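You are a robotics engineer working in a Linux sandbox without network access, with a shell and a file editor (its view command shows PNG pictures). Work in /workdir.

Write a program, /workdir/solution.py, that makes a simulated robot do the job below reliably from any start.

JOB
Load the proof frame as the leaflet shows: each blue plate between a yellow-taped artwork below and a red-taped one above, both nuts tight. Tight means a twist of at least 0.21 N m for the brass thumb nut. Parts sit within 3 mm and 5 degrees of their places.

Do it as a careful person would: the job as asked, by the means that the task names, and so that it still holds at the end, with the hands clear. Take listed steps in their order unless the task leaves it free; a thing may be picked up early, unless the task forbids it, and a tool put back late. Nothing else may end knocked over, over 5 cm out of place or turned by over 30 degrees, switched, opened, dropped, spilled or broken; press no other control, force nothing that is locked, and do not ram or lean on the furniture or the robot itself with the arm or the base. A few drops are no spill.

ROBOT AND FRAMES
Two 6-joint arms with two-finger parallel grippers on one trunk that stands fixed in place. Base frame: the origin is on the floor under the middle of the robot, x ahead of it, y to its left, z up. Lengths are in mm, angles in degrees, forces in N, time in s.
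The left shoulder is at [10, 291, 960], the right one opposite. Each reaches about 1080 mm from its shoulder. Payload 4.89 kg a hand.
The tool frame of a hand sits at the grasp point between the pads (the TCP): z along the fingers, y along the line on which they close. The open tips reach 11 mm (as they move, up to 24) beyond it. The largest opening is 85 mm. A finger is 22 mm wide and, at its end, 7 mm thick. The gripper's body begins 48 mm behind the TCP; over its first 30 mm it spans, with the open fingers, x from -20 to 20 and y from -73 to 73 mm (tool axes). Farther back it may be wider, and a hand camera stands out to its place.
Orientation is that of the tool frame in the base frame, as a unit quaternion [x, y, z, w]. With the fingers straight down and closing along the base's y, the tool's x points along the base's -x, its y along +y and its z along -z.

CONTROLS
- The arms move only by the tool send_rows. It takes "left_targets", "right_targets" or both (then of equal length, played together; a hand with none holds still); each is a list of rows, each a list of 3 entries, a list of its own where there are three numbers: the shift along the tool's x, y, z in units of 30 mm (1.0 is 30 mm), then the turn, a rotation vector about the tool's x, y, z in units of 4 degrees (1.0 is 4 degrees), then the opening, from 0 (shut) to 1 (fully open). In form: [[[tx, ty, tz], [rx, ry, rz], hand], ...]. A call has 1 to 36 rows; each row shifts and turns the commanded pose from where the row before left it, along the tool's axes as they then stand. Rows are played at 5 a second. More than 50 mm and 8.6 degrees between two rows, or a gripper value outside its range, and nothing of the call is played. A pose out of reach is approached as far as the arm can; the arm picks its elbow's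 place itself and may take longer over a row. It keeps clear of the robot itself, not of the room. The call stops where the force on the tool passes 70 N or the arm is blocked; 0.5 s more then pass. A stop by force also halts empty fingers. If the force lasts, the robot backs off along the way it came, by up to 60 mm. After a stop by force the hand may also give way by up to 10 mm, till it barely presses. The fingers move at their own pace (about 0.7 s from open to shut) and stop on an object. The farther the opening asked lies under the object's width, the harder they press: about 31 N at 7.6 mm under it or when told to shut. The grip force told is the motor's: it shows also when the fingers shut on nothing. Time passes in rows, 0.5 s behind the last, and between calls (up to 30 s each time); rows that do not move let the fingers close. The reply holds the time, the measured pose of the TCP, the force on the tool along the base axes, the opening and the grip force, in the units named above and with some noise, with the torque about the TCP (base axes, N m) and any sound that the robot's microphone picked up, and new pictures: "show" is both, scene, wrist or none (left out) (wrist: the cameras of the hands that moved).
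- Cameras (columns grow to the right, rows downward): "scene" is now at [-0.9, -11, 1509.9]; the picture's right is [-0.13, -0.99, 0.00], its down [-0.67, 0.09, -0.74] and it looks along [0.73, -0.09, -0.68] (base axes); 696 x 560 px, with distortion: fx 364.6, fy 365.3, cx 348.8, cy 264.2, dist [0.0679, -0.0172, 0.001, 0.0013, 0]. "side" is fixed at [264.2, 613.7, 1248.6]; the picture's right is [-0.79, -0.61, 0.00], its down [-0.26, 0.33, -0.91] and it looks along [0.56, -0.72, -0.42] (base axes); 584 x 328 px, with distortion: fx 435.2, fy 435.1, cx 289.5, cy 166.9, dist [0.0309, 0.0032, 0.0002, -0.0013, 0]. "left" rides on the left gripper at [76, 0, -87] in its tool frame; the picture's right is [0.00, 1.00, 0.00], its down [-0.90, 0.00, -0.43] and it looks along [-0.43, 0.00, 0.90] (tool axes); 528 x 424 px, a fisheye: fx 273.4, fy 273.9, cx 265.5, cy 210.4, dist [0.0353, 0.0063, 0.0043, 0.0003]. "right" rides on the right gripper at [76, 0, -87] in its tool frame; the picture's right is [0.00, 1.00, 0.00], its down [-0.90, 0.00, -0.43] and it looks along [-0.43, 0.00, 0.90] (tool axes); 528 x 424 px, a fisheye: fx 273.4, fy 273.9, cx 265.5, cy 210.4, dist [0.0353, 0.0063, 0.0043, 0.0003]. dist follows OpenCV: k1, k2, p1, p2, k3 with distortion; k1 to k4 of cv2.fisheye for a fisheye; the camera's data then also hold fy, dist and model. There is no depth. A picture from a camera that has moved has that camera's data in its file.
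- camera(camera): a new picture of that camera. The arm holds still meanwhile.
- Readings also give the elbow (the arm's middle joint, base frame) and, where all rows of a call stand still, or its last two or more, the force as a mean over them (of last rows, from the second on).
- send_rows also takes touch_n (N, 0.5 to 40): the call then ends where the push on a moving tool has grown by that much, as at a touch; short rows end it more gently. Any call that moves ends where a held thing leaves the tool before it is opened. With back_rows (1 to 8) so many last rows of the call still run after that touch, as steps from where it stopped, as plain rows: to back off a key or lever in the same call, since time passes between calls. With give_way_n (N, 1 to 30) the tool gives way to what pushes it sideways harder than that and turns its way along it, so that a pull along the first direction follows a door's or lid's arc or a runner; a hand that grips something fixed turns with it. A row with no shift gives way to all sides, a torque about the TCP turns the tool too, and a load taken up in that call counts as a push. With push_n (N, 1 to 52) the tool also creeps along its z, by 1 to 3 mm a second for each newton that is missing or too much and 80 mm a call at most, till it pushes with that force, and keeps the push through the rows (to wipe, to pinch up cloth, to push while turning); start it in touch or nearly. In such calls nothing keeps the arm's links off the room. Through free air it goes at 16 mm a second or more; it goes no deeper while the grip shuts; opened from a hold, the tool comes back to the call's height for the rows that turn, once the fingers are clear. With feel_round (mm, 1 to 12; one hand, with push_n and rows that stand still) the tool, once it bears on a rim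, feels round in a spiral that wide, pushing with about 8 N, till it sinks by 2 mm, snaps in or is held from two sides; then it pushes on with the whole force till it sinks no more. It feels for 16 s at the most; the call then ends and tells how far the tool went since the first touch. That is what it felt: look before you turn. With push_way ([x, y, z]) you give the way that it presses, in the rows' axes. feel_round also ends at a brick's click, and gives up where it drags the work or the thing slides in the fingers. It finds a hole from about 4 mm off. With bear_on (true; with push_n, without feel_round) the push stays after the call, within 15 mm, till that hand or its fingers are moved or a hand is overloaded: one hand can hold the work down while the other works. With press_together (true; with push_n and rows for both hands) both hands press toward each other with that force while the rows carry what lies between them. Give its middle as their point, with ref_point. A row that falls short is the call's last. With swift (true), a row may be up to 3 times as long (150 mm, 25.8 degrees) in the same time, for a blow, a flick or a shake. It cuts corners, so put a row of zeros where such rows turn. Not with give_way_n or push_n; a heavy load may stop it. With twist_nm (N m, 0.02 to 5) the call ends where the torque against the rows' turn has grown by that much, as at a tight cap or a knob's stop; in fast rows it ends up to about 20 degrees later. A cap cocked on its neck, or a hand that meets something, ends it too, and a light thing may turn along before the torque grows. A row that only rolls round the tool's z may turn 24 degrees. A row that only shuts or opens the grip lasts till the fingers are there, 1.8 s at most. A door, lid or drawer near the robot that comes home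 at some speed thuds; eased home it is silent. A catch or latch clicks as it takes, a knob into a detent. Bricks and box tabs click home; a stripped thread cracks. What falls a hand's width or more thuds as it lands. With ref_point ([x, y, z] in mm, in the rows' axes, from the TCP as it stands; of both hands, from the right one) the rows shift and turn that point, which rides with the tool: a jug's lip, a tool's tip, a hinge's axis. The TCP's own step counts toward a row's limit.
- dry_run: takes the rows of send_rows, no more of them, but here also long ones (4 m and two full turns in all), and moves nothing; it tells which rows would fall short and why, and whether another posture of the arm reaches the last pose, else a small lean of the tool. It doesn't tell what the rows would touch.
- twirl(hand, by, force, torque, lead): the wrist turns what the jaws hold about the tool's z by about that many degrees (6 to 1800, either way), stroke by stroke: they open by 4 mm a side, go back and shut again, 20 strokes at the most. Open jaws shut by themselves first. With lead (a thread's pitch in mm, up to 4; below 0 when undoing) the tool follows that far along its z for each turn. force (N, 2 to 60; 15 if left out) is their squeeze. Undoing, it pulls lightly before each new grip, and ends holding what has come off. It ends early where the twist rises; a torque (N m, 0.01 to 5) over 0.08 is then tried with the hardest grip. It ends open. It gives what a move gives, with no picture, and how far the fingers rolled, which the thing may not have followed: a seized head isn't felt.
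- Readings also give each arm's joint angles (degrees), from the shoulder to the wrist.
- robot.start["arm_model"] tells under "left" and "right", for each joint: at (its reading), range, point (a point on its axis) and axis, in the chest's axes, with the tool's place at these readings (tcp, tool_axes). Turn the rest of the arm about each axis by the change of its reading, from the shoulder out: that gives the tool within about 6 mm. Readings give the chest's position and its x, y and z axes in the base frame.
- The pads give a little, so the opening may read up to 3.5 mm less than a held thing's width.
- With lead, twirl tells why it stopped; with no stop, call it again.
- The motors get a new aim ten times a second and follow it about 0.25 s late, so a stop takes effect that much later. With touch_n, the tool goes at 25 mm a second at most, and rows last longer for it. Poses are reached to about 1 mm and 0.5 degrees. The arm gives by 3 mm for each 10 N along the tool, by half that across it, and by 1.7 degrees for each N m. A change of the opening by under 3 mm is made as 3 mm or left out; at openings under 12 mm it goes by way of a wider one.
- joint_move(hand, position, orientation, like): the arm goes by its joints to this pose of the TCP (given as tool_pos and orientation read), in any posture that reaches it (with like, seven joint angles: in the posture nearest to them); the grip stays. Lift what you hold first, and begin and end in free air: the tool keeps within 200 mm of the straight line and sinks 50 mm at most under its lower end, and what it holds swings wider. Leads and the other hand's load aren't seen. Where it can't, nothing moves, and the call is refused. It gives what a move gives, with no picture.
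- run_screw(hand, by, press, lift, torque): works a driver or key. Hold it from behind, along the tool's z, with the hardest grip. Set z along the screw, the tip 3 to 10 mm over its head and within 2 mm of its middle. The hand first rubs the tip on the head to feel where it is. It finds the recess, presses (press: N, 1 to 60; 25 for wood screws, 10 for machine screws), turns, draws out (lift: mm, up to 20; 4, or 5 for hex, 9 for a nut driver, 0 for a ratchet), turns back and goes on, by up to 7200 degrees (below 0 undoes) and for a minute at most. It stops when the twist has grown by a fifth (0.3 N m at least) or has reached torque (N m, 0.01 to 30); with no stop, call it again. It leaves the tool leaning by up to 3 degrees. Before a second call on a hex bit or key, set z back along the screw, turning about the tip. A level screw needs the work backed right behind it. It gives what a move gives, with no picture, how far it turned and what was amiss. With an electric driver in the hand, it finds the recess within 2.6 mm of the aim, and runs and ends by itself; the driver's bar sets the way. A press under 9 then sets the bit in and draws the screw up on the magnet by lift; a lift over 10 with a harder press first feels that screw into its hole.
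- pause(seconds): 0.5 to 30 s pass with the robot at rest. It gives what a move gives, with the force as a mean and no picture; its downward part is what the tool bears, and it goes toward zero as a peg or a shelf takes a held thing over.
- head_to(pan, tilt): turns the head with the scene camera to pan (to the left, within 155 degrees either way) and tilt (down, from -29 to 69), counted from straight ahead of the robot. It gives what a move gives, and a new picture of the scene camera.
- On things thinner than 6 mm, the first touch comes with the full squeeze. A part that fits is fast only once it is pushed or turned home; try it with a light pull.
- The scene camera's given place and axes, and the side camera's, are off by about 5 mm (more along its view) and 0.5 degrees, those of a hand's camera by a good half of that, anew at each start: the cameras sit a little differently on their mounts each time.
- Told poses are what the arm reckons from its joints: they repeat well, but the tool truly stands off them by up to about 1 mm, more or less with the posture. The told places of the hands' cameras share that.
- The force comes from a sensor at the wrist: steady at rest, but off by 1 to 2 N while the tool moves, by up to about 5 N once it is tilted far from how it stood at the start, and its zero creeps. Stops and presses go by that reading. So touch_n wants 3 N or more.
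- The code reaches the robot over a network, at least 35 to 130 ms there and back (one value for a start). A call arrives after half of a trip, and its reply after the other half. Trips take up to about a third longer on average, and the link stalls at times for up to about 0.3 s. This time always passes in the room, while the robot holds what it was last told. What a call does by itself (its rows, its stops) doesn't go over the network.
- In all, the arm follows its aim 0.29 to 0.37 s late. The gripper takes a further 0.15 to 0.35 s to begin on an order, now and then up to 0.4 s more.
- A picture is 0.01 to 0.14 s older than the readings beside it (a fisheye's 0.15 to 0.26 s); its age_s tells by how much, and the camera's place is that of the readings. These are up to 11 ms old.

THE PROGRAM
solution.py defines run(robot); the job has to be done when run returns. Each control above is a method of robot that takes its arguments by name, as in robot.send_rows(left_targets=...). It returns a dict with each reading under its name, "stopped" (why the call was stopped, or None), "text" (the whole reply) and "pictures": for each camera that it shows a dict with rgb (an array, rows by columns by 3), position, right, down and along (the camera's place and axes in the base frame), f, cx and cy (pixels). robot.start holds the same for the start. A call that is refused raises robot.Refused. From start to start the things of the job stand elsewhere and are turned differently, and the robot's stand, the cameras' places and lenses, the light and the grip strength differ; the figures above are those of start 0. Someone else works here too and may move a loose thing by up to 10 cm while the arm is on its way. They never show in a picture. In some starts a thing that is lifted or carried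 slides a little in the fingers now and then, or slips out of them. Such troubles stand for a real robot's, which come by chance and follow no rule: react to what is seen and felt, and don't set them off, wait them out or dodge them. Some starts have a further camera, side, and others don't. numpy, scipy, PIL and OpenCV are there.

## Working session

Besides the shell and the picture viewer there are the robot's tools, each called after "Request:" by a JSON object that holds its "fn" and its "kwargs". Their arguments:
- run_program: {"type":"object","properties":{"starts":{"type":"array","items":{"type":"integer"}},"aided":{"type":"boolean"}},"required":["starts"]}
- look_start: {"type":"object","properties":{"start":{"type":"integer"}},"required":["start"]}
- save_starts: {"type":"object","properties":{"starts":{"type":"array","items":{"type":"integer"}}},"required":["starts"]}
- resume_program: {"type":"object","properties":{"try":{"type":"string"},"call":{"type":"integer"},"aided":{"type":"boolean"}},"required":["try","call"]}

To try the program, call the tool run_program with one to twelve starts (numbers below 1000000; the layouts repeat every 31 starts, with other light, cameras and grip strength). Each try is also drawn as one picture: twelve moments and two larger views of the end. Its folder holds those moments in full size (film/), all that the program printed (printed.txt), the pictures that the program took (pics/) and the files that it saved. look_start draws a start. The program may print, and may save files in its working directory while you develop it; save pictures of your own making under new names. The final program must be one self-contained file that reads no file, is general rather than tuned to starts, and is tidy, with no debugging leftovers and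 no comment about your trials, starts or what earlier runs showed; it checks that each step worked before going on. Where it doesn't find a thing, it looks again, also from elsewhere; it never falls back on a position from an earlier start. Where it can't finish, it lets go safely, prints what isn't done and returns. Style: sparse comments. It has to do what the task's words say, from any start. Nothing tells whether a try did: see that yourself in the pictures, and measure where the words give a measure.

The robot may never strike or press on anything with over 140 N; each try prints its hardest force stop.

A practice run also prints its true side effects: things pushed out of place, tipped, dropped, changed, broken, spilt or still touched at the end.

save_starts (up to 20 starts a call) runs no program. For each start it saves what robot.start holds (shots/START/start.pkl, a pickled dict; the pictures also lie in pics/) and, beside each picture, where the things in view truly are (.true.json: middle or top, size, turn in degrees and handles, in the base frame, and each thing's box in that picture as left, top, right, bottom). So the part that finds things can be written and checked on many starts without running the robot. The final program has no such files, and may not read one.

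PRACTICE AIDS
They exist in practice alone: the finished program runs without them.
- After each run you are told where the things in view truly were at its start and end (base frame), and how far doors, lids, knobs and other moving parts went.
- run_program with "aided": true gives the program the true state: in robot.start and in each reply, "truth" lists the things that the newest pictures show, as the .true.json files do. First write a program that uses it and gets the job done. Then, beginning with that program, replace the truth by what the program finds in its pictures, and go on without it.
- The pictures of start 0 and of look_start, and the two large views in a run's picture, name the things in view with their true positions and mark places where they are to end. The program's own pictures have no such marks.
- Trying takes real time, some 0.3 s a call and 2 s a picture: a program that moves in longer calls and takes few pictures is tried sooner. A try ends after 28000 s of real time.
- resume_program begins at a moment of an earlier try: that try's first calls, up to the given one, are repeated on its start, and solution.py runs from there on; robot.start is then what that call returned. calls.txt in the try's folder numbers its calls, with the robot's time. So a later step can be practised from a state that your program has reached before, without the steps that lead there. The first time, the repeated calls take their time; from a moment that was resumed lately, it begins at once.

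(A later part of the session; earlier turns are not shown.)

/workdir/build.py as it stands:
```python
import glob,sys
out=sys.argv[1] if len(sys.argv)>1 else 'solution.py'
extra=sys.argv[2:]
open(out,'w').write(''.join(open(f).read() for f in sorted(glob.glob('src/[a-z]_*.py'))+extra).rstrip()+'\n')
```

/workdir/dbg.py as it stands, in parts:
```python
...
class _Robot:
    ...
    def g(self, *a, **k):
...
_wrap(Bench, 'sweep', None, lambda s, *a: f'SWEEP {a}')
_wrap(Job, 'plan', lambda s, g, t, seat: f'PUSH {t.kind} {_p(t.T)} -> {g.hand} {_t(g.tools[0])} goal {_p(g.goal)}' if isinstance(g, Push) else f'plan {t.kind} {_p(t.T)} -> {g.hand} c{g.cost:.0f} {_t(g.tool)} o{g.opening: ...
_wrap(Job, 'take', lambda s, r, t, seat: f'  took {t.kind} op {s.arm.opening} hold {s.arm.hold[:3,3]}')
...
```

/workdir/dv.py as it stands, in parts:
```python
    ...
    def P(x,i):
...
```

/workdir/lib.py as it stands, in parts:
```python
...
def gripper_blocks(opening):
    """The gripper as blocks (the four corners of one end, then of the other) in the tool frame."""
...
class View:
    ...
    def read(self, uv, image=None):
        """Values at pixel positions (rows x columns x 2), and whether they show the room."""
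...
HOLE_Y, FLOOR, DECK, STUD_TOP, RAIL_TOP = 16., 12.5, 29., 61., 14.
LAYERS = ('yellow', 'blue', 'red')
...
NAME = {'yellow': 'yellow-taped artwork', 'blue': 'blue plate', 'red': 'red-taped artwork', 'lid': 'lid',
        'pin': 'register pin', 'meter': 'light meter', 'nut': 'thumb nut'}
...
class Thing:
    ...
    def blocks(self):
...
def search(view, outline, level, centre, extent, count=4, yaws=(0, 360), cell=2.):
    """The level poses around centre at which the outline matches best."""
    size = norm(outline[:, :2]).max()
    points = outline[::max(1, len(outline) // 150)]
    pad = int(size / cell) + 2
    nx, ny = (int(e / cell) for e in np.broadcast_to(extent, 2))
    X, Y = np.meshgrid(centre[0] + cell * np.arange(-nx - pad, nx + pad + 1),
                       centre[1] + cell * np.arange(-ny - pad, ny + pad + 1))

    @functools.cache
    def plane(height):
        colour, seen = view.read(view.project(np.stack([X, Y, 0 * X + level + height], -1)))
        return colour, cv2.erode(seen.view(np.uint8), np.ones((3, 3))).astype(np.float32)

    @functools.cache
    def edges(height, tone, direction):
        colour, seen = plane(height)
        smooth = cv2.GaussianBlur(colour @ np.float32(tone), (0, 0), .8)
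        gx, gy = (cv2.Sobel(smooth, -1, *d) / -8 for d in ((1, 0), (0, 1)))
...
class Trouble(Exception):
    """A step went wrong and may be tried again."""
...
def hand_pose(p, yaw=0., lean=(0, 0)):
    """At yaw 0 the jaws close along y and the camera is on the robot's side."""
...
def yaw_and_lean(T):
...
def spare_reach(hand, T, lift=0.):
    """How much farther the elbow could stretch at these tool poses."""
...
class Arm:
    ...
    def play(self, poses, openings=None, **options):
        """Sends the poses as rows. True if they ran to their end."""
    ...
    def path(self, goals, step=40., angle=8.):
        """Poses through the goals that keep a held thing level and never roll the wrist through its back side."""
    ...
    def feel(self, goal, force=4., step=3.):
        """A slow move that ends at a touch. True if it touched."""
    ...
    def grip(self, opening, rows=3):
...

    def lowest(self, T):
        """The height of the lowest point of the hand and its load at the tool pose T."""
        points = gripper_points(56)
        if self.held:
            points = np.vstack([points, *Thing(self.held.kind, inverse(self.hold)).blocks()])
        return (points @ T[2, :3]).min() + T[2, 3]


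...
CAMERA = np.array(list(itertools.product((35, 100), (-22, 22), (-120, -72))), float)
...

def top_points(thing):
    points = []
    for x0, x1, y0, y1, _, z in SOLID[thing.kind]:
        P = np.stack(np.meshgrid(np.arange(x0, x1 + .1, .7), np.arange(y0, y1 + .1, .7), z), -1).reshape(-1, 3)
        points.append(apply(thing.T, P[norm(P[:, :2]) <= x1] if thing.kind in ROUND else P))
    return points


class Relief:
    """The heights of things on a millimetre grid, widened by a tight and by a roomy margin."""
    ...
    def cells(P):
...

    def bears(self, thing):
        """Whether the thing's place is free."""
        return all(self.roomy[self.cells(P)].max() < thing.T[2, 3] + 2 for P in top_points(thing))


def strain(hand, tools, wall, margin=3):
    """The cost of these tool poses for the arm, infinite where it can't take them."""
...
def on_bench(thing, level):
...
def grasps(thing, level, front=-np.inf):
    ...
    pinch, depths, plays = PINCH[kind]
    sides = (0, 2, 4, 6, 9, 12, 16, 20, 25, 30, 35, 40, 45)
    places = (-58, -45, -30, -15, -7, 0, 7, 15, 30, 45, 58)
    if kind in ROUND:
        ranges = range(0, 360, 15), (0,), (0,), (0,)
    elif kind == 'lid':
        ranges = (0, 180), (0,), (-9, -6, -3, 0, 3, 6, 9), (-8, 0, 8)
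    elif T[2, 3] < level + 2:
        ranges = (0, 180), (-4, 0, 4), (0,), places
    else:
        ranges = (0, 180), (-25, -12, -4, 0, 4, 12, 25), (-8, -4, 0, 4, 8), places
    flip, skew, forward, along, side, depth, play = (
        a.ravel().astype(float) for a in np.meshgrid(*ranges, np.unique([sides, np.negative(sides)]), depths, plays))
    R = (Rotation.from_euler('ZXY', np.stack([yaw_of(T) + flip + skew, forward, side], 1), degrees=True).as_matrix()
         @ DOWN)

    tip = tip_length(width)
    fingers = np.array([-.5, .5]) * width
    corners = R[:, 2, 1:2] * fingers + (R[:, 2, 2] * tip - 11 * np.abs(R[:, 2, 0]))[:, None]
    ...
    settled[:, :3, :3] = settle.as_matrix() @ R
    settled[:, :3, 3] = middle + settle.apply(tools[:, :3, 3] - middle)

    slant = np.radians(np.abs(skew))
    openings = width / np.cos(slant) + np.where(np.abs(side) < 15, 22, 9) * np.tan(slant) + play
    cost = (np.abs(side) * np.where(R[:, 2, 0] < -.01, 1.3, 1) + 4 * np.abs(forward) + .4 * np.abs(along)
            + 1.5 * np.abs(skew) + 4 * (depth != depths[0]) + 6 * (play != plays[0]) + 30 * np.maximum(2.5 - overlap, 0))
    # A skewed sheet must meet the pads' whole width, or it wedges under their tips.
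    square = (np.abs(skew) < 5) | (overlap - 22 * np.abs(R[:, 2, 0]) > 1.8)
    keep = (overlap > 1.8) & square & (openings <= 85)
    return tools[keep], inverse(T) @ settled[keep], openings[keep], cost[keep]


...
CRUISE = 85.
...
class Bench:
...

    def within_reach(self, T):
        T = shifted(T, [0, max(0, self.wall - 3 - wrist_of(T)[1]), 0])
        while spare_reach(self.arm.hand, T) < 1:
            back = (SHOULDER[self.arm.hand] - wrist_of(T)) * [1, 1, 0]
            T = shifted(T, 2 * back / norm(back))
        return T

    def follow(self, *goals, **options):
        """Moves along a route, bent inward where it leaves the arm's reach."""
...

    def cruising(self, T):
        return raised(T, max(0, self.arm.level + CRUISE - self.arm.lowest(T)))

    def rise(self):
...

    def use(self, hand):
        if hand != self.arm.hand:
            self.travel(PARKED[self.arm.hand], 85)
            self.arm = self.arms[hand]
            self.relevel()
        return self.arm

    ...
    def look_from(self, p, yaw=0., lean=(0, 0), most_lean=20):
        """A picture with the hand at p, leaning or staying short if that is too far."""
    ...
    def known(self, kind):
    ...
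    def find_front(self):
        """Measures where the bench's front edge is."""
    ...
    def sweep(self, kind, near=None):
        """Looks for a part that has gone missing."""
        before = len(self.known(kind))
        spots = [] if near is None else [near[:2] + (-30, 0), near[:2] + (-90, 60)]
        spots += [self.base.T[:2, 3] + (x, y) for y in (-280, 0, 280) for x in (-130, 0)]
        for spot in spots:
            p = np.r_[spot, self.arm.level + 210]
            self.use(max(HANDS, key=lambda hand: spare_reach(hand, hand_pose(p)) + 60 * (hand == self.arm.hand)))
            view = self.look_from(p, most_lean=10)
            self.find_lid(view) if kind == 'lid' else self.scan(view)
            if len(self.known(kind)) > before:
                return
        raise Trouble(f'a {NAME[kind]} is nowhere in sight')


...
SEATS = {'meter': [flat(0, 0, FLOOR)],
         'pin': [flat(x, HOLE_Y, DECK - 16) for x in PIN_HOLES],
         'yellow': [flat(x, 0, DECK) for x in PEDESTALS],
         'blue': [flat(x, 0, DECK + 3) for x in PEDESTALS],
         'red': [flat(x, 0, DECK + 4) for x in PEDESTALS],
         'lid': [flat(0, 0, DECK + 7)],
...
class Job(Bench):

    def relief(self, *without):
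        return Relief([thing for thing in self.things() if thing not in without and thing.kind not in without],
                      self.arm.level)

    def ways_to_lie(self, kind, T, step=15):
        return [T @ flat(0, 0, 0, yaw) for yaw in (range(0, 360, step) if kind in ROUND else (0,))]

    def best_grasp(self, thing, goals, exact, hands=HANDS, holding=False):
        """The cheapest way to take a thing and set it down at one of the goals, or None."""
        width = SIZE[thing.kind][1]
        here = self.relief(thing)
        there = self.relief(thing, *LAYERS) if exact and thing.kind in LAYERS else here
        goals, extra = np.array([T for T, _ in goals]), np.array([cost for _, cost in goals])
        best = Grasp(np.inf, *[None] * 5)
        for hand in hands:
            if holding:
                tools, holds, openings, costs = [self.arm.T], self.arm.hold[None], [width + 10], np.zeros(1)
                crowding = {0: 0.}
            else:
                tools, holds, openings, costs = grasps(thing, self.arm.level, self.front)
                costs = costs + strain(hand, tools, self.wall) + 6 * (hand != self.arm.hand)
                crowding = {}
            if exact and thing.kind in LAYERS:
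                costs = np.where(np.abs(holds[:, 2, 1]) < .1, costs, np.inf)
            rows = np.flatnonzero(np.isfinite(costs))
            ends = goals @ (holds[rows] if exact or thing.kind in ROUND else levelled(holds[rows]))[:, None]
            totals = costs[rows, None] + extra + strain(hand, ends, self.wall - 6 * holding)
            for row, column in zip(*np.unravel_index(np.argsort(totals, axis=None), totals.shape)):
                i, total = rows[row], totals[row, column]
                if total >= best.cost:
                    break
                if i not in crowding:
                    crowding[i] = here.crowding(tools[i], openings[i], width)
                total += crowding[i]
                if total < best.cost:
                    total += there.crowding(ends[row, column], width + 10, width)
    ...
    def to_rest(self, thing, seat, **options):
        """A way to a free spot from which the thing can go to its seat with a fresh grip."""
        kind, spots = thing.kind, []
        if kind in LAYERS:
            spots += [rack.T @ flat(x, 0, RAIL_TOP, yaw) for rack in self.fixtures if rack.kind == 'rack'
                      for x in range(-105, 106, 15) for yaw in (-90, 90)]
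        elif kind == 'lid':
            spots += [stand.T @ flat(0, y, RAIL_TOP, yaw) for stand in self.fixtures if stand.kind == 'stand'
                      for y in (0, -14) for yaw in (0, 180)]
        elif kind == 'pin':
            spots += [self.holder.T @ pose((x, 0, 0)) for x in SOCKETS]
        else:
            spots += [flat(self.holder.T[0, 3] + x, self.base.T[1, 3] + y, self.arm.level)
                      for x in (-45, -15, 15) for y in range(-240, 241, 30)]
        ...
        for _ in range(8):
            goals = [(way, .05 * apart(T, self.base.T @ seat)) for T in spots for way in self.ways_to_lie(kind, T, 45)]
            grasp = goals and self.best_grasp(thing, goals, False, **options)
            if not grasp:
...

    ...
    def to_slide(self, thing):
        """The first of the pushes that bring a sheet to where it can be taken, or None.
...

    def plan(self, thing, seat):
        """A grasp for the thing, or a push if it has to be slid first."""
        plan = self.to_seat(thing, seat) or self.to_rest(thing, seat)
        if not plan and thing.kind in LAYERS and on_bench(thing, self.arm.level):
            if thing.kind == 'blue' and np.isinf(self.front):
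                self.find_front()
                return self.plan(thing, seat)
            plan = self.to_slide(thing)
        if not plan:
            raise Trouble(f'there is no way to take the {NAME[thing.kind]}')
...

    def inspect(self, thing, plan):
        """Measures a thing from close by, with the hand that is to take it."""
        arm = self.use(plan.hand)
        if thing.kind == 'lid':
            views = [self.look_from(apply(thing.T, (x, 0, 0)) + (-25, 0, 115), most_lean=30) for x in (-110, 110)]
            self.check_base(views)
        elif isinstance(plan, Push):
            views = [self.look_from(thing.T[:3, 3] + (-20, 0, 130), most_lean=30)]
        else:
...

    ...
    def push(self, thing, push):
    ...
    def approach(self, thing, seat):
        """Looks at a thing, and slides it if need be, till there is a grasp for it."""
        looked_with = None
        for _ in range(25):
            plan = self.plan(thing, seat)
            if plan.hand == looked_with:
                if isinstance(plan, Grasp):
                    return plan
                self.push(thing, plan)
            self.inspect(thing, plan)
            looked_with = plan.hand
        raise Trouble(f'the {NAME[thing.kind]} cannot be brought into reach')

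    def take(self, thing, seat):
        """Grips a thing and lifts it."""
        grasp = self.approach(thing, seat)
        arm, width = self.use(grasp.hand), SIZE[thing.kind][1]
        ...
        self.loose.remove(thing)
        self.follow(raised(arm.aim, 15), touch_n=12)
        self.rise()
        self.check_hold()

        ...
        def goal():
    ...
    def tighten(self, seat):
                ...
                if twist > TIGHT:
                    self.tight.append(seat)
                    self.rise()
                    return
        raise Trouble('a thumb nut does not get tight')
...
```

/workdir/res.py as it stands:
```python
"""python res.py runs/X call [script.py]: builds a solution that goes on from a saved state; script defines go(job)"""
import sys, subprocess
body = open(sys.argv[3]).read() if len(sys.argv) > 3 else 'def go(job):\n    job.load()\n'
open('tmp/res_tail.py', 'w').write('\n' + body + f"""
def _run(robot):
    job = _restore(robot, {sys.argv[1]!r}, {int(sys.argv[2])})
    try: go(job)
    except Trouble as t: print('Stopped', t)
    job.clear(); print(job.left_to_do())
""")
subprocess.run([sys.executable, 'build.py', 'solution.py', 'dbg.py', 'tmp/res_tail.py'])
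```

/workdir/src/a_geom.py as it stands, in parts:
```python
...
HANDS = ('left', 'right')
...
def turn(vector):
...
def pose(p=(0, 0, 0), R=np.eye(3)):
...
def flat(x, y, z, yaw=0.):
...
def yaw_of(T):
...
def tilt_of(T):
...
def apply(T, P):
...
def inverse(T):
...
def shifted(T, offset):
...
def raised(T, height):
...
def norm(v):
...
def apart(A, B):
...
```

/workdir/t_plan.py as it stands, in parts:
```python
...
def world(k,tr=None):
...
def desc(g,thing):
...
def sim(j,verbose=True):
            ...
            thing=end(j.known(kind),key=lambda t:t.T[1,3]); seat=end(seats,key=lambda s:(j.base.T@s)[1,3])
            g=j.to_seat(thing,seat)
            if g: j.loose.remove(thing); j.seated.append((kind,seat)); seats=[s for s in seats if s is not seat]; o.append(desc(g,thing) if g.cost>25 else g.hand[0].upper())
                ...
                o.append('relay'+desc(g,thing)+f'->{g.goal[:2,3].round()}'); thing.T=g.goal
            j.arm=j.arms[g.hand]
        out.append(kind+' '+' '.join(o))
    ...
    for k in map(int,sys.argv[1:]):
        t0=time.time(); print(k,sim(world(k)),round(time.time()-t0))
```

View /workdir/tmp/m.png

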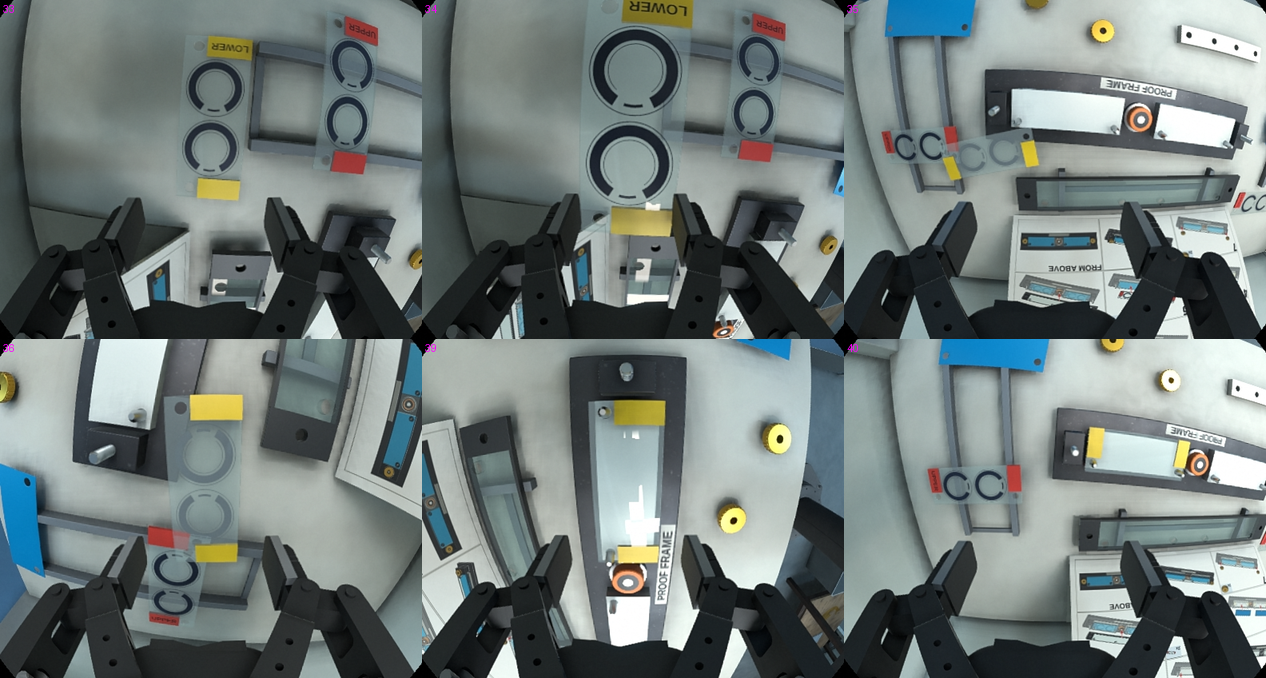

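```bash
cd /workdir && cat > ed.py <<'EOF'
def sub(path, old, new, count=1):
    s = open(path).read()
    assert s.count(old) >= 1, (path, old)
    open(path, 'w').write(s.replace(old, new, count))
def between(path, a, b, new):
    s = open(path).read()
    i = s.index(a); j = s.index(b, i) if b else len(s)
    open(path, 'w').write(s[:i] + new + s[j:])
A, B, C, D, E, F, G = ('src/' + n + '.py' for n in ('a_geom', 'b_view', 'c_parts', 'd_arm', 'e_plan', 'f_bench', 'g_job'))
EOF
python - <<'EOF'
from ed import *
sub(E, "ranges = (0, 180), (-4, 0, 4), (0,), places", "ranges = (0, 180), (0,), (0,), places")
sub(E, "(-25, -12, -4, 0, 4, 12, 25)", "(-25, -12, 0, 12, 25)")
sub(E, "square = (np.abs(skew) < 5) |", "square = (skew == 0) |")
between(D, '    def lowest(self, T)', None, '''    def points(self):
        """Points all over the hand and its load, in the tool frame."""
        if not self.held:
            return gripper_points(56)
        load = block_points(Thing(self.held.kind, inverse(self.hold)).blocks())
        return np.vstack([gripper_points(round(self.opening)), load])

    def lowest(self, T):
        return (self.points() @ T[2, :3]).min() + T[2, 3]
''')
between(E, '@functools.cache\ndef gripper_points', 'def top_points', '''def block_points(blocks):
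    """Points all over the blocks' faces."""
    points = []
    for corners in blocks:
        cube = corners.reshape(2, 2, 2, 3)
        counts = [int(norm(np.diff(cube, axis=axis)).max() / 8) + 2 for axis in range(3)]
        grid = np.einsum('ia,jb,kc,abcd->ijkd', *(np.linspace([1, 0], [0, 1], n) for n in counts), cube)
        skin = np.ones(counts, bool)
        skin[1:-1, 1:-1, 1:-1] = False
        points.append(grid[skin])
    return np.vstack(points)


@functools.cache
def gripper_points(opening):
    return block_points(gripper_blocks(opening) + [CAMERA])


''')
sub(E, '''    def bears(self, thing):''', '''    def lift_to_clear(self, P):
        return (np.maximum(self.roomy[self.cells(P)], self.level + RAIL_TOP) - P[:, 2]).max()

    def bears(self, thing):''')
between(F, '    def cruising(', '    def use(', '''    def relief(self, *without):
        things = [thing for thing in self.things() if thing not in without and thing.kind not in without]
        return Relief(things, self.arm.level)

    def at_height(self, T, height):
        """T with the lowest point of the hand and its load at this height above the bench."""
        return raised(T, self.arm.level + height - self.arm.lowest(T))

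    def headroom(self, route):
        """How high to travel along a route: a load is carried no higher than it has to be."""
        if not self.arm.held:
            return CRUISE
        relief, points = self.relief(), self.arm.points()
        return min(CRUISE, 14 + max(relief.lift_to_clear(apply(self.at_height(T, 0), points))
                                    for T in self.arm.path(route, 12, 4)))

    def travel(self, goal, opening=None):
        """Up, across above everything on the way, and gently down to the goal."""
        arm, route = self.arm, [goal]
        if arm.held and abs(yaw_and_lean(goal)[0] - yaw_and_lean(arm.aim)[0]) > 45:
            spot = goal[:3, 3] - (50, 0, 0)
            route = [pose(spot, arm.aim[:3, :3]), pose(spot, goal[:3, :3]), goal]
        height = self.headroom(route)
        start, *route = (max(T, self.at_height(T, height), key=lambda T: T[2, 3]) for T in [arm.aim] + route)
        if start[2, 3] > arm.aim[2, 3] + 2:
            self.follow(start)
        if opening is not None:
            arm.asked = opening
        if route[-1][2, 3] > goal[2, 3] + 2:
            self.follow(*route)
            self.follow(goal, rest=2, touch_n=6)
        else:
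            self.follow(*route, rest=2)

''')
between(G, '    def relief(self', '    def ways_to_lie', '')
sub(G, '''        self.follow(raised(arm.aim, 15), touch_n=12)
        self.rise()
''', '''        self.follow(raised(arm.aim, 15), touch_n=12)
        self.follow(raised(arm.aim, 15), rest=2)
''')
sub(G, '''                    self.tight.append(seat)
                    self.rise()
''', '''                    self.tight.append(seat)
''')
sub(G, '''                      for y in (0, -14) for yaw in (0, 180)]
''', '''                      for y in (0, -14) for yaw in (0, 180)]
            spots += [rack.T @ flat(x, 0, RAIL_TOP, yaw) for rack in self.fixtures
                      if rack.kind == 'rack' and rack.T[1, 3] > self.base.T[1, 3]
                      for x in (-110, -90, -65) for yaw in (-90, 90)]
''')
between(G, '    def plan(self', '    def inspect', '''    def plan(self, thing, seat):
        """A grasp for the thing, a push if it has to be slid first, or None."""
        slidable = thing.kind in LAYERS and on_bench(thing, self.arm.level)
        if slidable and thing.kind == 'blue' and np.isinf(self.front):
            self.find_front()
        ways = (self.to_rest, self.to_seat) if slidable and tilt_of(thing.T) < 3 else (self.to_seat, self.to_rest)
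        return ways[0](thing, seat) or ways[1](thing, seat) or slidable and self.to_slide(thing)

''')
sub(G, '''        arm = self.use(plan.hand)
        if thing.kind == 'lid':''', '''        arm = self.use(plan.hand if plan else self.nearest_hand(thing.T[:3, 3]))
        if thing.kind == 'lid':''')
sub(G, "elif isinstance(plan, Push):", "elif not isinstance(plan, Grasp):")
between(G, '        looked_with = None', '    def take(', '''        looked_with = None
        for _ in range(25):
            plan = self.plan(thing, seat)
            if looked_with and not plan:
                break
            if plan and plan.hand == looked_with:
                if isinstance(plan, Grasp):
                    return plan
                self.push(thing, plan)
            self.inspect(thing, plan)
            looked_with = self.arm.hand
        raise Trouble(f'there is no way to take the {NAME[thing.kind]}')

''')
sub(F, '''    def within_reach(''', '''    def nearest_hand(self, p):
        return max(HANDS, key=lambda hand: spare_reach(hand, hand_pose(p)) + 60 * (hand == self.arm.hand))

    def within_reach(''')
sub(F, "self.use(max(HANDS, key=lambda hand: spare_reach(hand, hand_pose(p)) + 60 * (hand == self.arm.hand)))", "self.use(self.nearest_hand(p))")
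sub('dbg.py', "lambda s, g, t, seat: f'PUSH", "lambda s, g, t, seat: 'NO PLAN' if not g else f'PUSH")
s = open('t_plan.py').read()
i, j = s.index("            g=j.to_seat"), s.index("            j.arm=j.arms[g.hand]")
s = s[:i] + '''            g=j.plan(thing,seat)
            if not g: o.append(f'FAIL{thing.T[:3,3].round()}'); j.loose.remove(thing); seats=[s for s in seats if s is not seat]; continue
            if isinstance(g,Push): o.append(f'PUSH{g.hand[0]}[{thing.T[:2,3].round()} {yaw_of(thing.T):.0f}->{g.goal[:2,3].round()} {yaw_of(g.goal):.0f}]'); thing.T=g.goal
            elif apart(g.goal,j.base.T@seat)<1: j.loose.remove(thing); j.seated.append((kind,seat)); seats=[s for s in seats if s is not seat]; o.append(desc(g,thing) if g.cost>50 else g.hand[0].upper())
            else: o.append('relay'+desc(g,thing)+f'->{g.goal[:2,3].round()}'); thing.T=g.goal
''' + s[j:]
s = s.replace("print(k,sim(world(k))", "j=world(abs(k)%100); j.base.T=j.base.T@flat(0,0,0,180*(k>=100)); print(k,sim(j)")
open('t_plan.py', 'w').write(s)
EOF
(timeout 570 python t_plan.py 3 4 8 11 15 > tmp/a.txt 2>&1 &  sleep 3; timeout 560 python t_plan.py 7 9 102 103 106 109 > tmp/b.txt 2>&1; wait); cat tmp/a.txt tmp/b.txt; sed -n '/^\[18[0-9] /p;/^\[19[0-9] /p' runs/022_start9/log.txt | cut -c1-200 | tail -12
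```

```text
3 meter R | pin R R R L | yellow L R | blue R L | red PUSHl[[1019.  221.] -125->[986. 185.] -144] relayL39[y36 l-13,-9 x-3 o70]->[835. 235.] L R | lid R | nut R L 7
4 meter R | pin R R R R | yellow R R | blue R L | red PUSHl[[1005.  149.] -105->[988. 151.] -82] relayL80[y98 l-5,35 x-10 o63]->[805. 185.] L R | lid R | nut R R 23
8 meter R | pin R R R R | yellow R R | blue R L | red PUSHl[[1017.  163.] -95->[1000.  162.] -72] relayL52[y108 l-9,29 x-1 o70]->[820. 185.] L R | lid R | nut R R 6
11 meter R | pin R R R R | yellow relayR79[y90 l-0,20 x-56 o70]->[ 775. -585.] R R | blue R R | red R PUSHl[[991.  59.] -92->[993.  81.] -101] PUSHl[[993.  81.] -101->[992. 142.] -76] relayL56[y104 l-7,29 x-8 o70]->[835.  85.] R | lid R | nut R R 15
15 meter R | pin R R R R | yellow relayR79[y108 l-12,38 x-11 o70]->[ 880. -585.] R R | blue R R | red R PUSHl[[1001.  101.] -93->[983. 100.] -80] relayL86[y100 l-4,25 x-57 o70]->[805.  85.] R | lid R | nut R R 16
7 meter R | pin R R R R | yellow R R | blue R L | red relayL49[y89 l0,4 x-59 o70]->[805. 185.] L R | lid R | nut R R 8
9 meter R | pin R R R L | yellow L R | blue R L | red L R | lid R76[y-88 l-8,-30 x6 o70] | nut R L 4
102 meter R | pin R R R R | yellow R R | blue R L | red L R | lid R | nut R R 4
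103 meter R | pin R R R R | yellow R R | blue R L | red PUSHl[[1019.  221.] -125->[986. 185.] -144] relayL39[y36 l-13,-9 x-3 o70]->[835. 235.] L R | lid R | nut R L 8
Traceback (most recent call last):
  File "/workdir/t_plan.py", line 44, in <module>
    t0=time.time(); j=world(abs(k)%100); j.base.T=j.base.T@flat(0,0,0,180*(k>=100)); print(k,sim(j),round(time.time()-t0))
                                                                                             ~~~^^^
  File "/workdir/t_plan.py", line 34, in sim
    g=j.plan(thing,seat)
  File "/workdir/lib.py", line 1194, in plan
    self.find_front()
    ~~~~~~~~~~~~~~~^^
  File "/workdir/lib.py", line 1020, in find_front
    raise Trouble("the bench's edge is not in sight")
lib.Trouble: the bench's edge is not in sight
[182 p45 361s] plan blue [869.7 251.9 752.3] y-88.2 t0.3 -> left c27 [869.9 244.9 766. ] y-88 l[-0. -0.] o70 hold[ 7.  -0.1 13.7] goal [882.   28.8 771. ] y-90.0 t0.0
[190 p46 373s]   refit blue [869.9 251.4 830.1] y-88.2 t0.4 d [0.1 0.2 0.4] [-0.  0.  0.] 0.94
[190 p46 373s]   refit blue [869.9 251.4 830.1] y-88.2 t0.4 d [0.  0.2 0.4] [-0.  0.  0.] 0.94
[190 p46 373s]   took blue op 55.6 hold [ 6.6 -0.3 13.4]
[193 p47 378s]   refit blue [881.5  29.2 806.3] y-90.1 t0.8 d [-0.2 -0.1  0.3] [ 0.5  0.4 -0. ] 0.97
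[193 p47 378s]   refit blue [881.5  29.2 806.3] y-90.1 t0.8 d [-0.2 -0.1  0.3] [ 0.5  0.4 -0. ] 0.97
[193 p47 378s]   base True [881.4 -66.6 739. ] y-90.0 t0.0
[193 p47 378s]   insert False err [-0.3 -0.5 35.3] [ 0.3  0.7 -0.1]
[193 p47 378s] SET ASIDE
[197 p47 390s]     send_rows {'touch_n': 4} [869.6, 227.2, 766.1] F [-0.5, -1.1, 2.2] op 55.6 stopped in row 20 (left hand): the force on the tool changed by as much as was asked; the commanded pose n
[199 p47 393s] == bring blue
[199 p47 393s] plan blue [869.8 233.9 753. ] y-90.1 t0.0 -> left c24 [869.8 233.9 766.8] y90 l[-0. -0.] o70 hold[ 0.   0.  13.8] goal [881.4  28.4 771. ] y-90.0 t0.0
```

```bash
cd /workdir && python - <<'EOF'
from ed import *
between(G, '    def plan(self', '    def inspect', '''    def plan(self, thing, seat):
        """A grasp for the thing, a push if it has to be slid first, or None."""
        slidable = thing.kind in LAYERS and on_bench(thing, self.arm.level)
        shallow = slidable and tilt_of(thing.T) < 3
        first, second = (self.to_rest, self.to_seat) if shallow else (self.to_seat, self.to_rest)
        grasp = first(thing, seat) or second(thing, seat)
        if grasp or not slidable:
            return grasp
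        if thing.kind == 'blue' and np.isinf(self.front):
            self.find_front()
            return self.plan(thing, seat)
        return self.to_slide(thing)

''')
sub(G, "strain(hand, ends, self.wall - 6 * holding)", "strain(hand, ends, self.wall - 6 * holding, 4 - 4 * holding)")
sub(G, "goals = [(way, .05 * apart(T, self.base.T @ seat)) for T in spots for way in self.ways_to_lie(kind, T, 45)]",
 "goals = [(way, .05 * (apart(T, self.base.T @ seat) + apart(T, thing.T)))\n                     for T in spots for way in self.ways_to_lie(kind, T, 45)]")
EOF
timeout 300 python t_plan.py 106 109 6; grep "== bring" runs/022_start9/log.txt | head -3
cat > tmp/drop1.py <<'EOF'
def go(job):
    B = job.base.T
    def drop(kind, p, height, roll=0, gently=False, speed=0):
        thing = job.known(kind)[0]
        job.take(thing, SEATS[kind][1 if kind == 'pin' else 0]); arm = job.arm
        T = job.at_height(pose(apply(B, p), arm.aim[:3, :3]), height)
        job.travel(T)
        if roll:
            T = job.at_height(hand_pose(T[:3, 3], 0, (0, 0)) @ pose(R=turn([0, roll, 0])), height); job.follow(T, rest=2)
        if gently: arm.feel(raised(T, -40), 4, 2)
        if speed:
            way = [shifted(T, (speed * .2 * k, 0, 0)) for k in (-3, -2, -1, 0, 1, 2)]
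            job.follow(way[0]); arm.play(way[1:], [0, 30, 30, 30, 30])
        arm.grip(arm.opening + 20, 8); arm.held = None
        job.follow(raised(arm.aim, 60))
    drop('meter', (30, -130, 0), 12, 65)
    drop('nut', (-100, -120, 0), 12, 70)
    drop('nut', (120, -52, 0), 85)
    drop('pin', (-30, -90, 0), 20, gently=True)
    drop('pin', (60, -80, 0), 55)
    drop('pin', (-80, -36, 0), 55)
    drop('pin', (-100, 0, 0), 55)
    for p, z in (((0, -70), 210), ((-80, -70), 130), ((60, -100), 130), ((0, -110), 100)):
        job.look_from(apply(B, (*p, z)))
    job.look_from(apply(B, (-80, -40, 110)), -90)
    job.look_from(apply(B, (40, -100, 100)), 90)
EOF
python res.py runs/022_start9 34 tmp/drop1.py
```

```text
106 meter R | pin R R R R | yellow R R | blue R R | red R relayL54[y90 l-4,6 x-1 o70]->[900. 135.] L | lid R55[y-90 l-9,-4 x1 o70] | nut R R 7
109 meter R | pin R R R L | yellow L R | blue R L | red L R | lid relayR111[y-88 l-8,-30 x6 o70]->[790. 235.] L | nut L R 4
6 meter R | pin R R R R | yellow R R | blue R R | red R L55[y90 l-0,35 x-3 o70] | lid R56[y-90 l-9,-4 x1 o70] | nut R R 3
[34 p16 75s] == bring meter
[54 p20 114s] == bring pin
[70 p23 145s] == bring pin
```

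Request:
{"fn": "resume_program", "kwargs": {"try": "runs/022_start9", "call": 34}}

```text
start 9: the program ran to its end; ended at 115 s after 23 calls; force stops 0; side effects: none; picture: runs/023_start9/film.png
truly, at the start (base frame, mm): proof frame base middle [882.0, -67.0, 771.0], turned -90.0 degrees; yellow-taped lower artwork middle [749.0, 254.0, 755.0], turned -88.0 degrees; red-taped upper artwork middle [955.0, 235.0, 755.0], turned -90.0 degrees; small blue test plate middle [870.0, 252.0, 754.0], turned -88.0 degrees; register pin middle [750.0, 77.0, 757.0], turned -90.0 degrees; register pin middle [750.0, 32.0, 757.0], turned -90.0 degrees; yellow-taped lower artwork middle [937.0, -449.0, 755.0], turned -87.0 degrees; red-taped upper artwork middle [856.0, -417.0, 755.0], turned -88.0 degrees; small blue test plate middle [778.0, -452.0, 754.0], turned -91.0 degrees; register pin middle [750.0, -13.0, 757.0], turned -90.0 degrees; register pin middle [750.0, -58.0, 757.0], turned -90.0 degrees; orange light meter middle [767.0, -207.0, 750.0], turned 79.0 degrees; clear pressure lid middle [990.0, -100.0, 758.0], turned -90.0 degrees; brass thumb nut middle [747.0, -102.0, 747.0], turned 62.0 degrees; brass thumb nut middle [714.0, -266.0, 747.0], turned -142.0 degrees
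truly, at the end (base frame, mm): proof frame base middle [882.0, -67.0, 771.0], turned -90.0 degrees; yellow-taped lower artwork middle [749.0, 254.0, 755.0], turned -88.0 degrees; red-taped upper artwork middle [955.0, 235.0, 755.0], turned -90.0 degrees; small blue test plate middle [870.0, 252.0, 754.0], turned -88.0 degrees; register pin middle [750.0, 77.0, 757.0], turned -90.0 degrees; register pin middle [750.0, 32.0, 757.0], turned -90.0 degrees; yellow-taped lower artwork middle [937.0, -449.0, 755.0], turned -87.0 degrees; red-taped upper artwork middle [856.0, -417.0, 755.0], turned -88.0 degrees; small blue test plate middle [778.0, -452.0, 754.0], turned -91.0 degrees; register pin middle [750.0, -13.0, 757.0], turned -90.0 degrees; register pin middle [750.0, -58.0, 757.0], turned -90.0 degrees; orange light meter middle [766.0, -187.0, 750.0], turned 79.0 degrees; clear pressure lid middle [990.0, -100.0, 758.0], turned -90.0 degrees; brass thumb nut middle [747.0, -102.0, 747.0], turned 62.0 degrees; brass thumb nut middle [714.0, -266.0, 747.0], turned -142.0 degrees
Stopped the right arm stopped in row 3 (right hand): the force on the tool changed by as much as was asked; the commanded pose now lies on the row's line, as far along as the tool got
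['1 x light meter', '4 x register pin', '2 x yellow-taped artwork', '2 x blue plate', '2 x red-taped artwork', '1 x lid', '2 x thumb nut', 'tightening 2 x thumb nut']
```

```bash
cd /workdir && ls && wc -l src/*.py && cat build.py && ls runs | tail -30
```

```text
build.py
crop.py
dbg.py
ds.py
dv.py
ed.py
exp1.py
exp2.py
exp3.py
exp4.py
exp5.py
exp6.py
exp7.py
exp8.py
exp_common.py
fake.py
lib.py
lib0.py
mont.py
old
pics
res.py
runs
rv.py
shots
solution.py
src
start0
t2.py
t3.py
t_cal.py
t_find.py
t_plan.py
tmp
truth.py
vt.py
   83 src/a_geom.py
  208 src/b_view.py
  173 src/c_parts.py
  139 src/d_arm.py
  192 src/e_plan.py
  252 src/f_bench.py
  457 src/g_job.py
 1504 total
import glob,sys
out=sys.argv[1] if len(sys.argv)>1 else 'solution.py'
extra=sys.argv[2:]
open(out,'w').write(''.join(open(f).read() for f in sorted(glob.glob('src/[a-z]_*.py'))+extra).rstrip()+'\n')
008_start0
009_start1
009_start11
009_start3
009_start6
009_start7
009_start9
010_start0
011_start0
012_start0
013_start0
014_start0
015_start0
016_start0
016_start1
017_start2
017_start3
017_start4
017_start6
018_start3
019_start3
020_start3
021_start3
022_start11
022_start15
022_start3
022_start4
022_start7
022_start9
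023_start9
```

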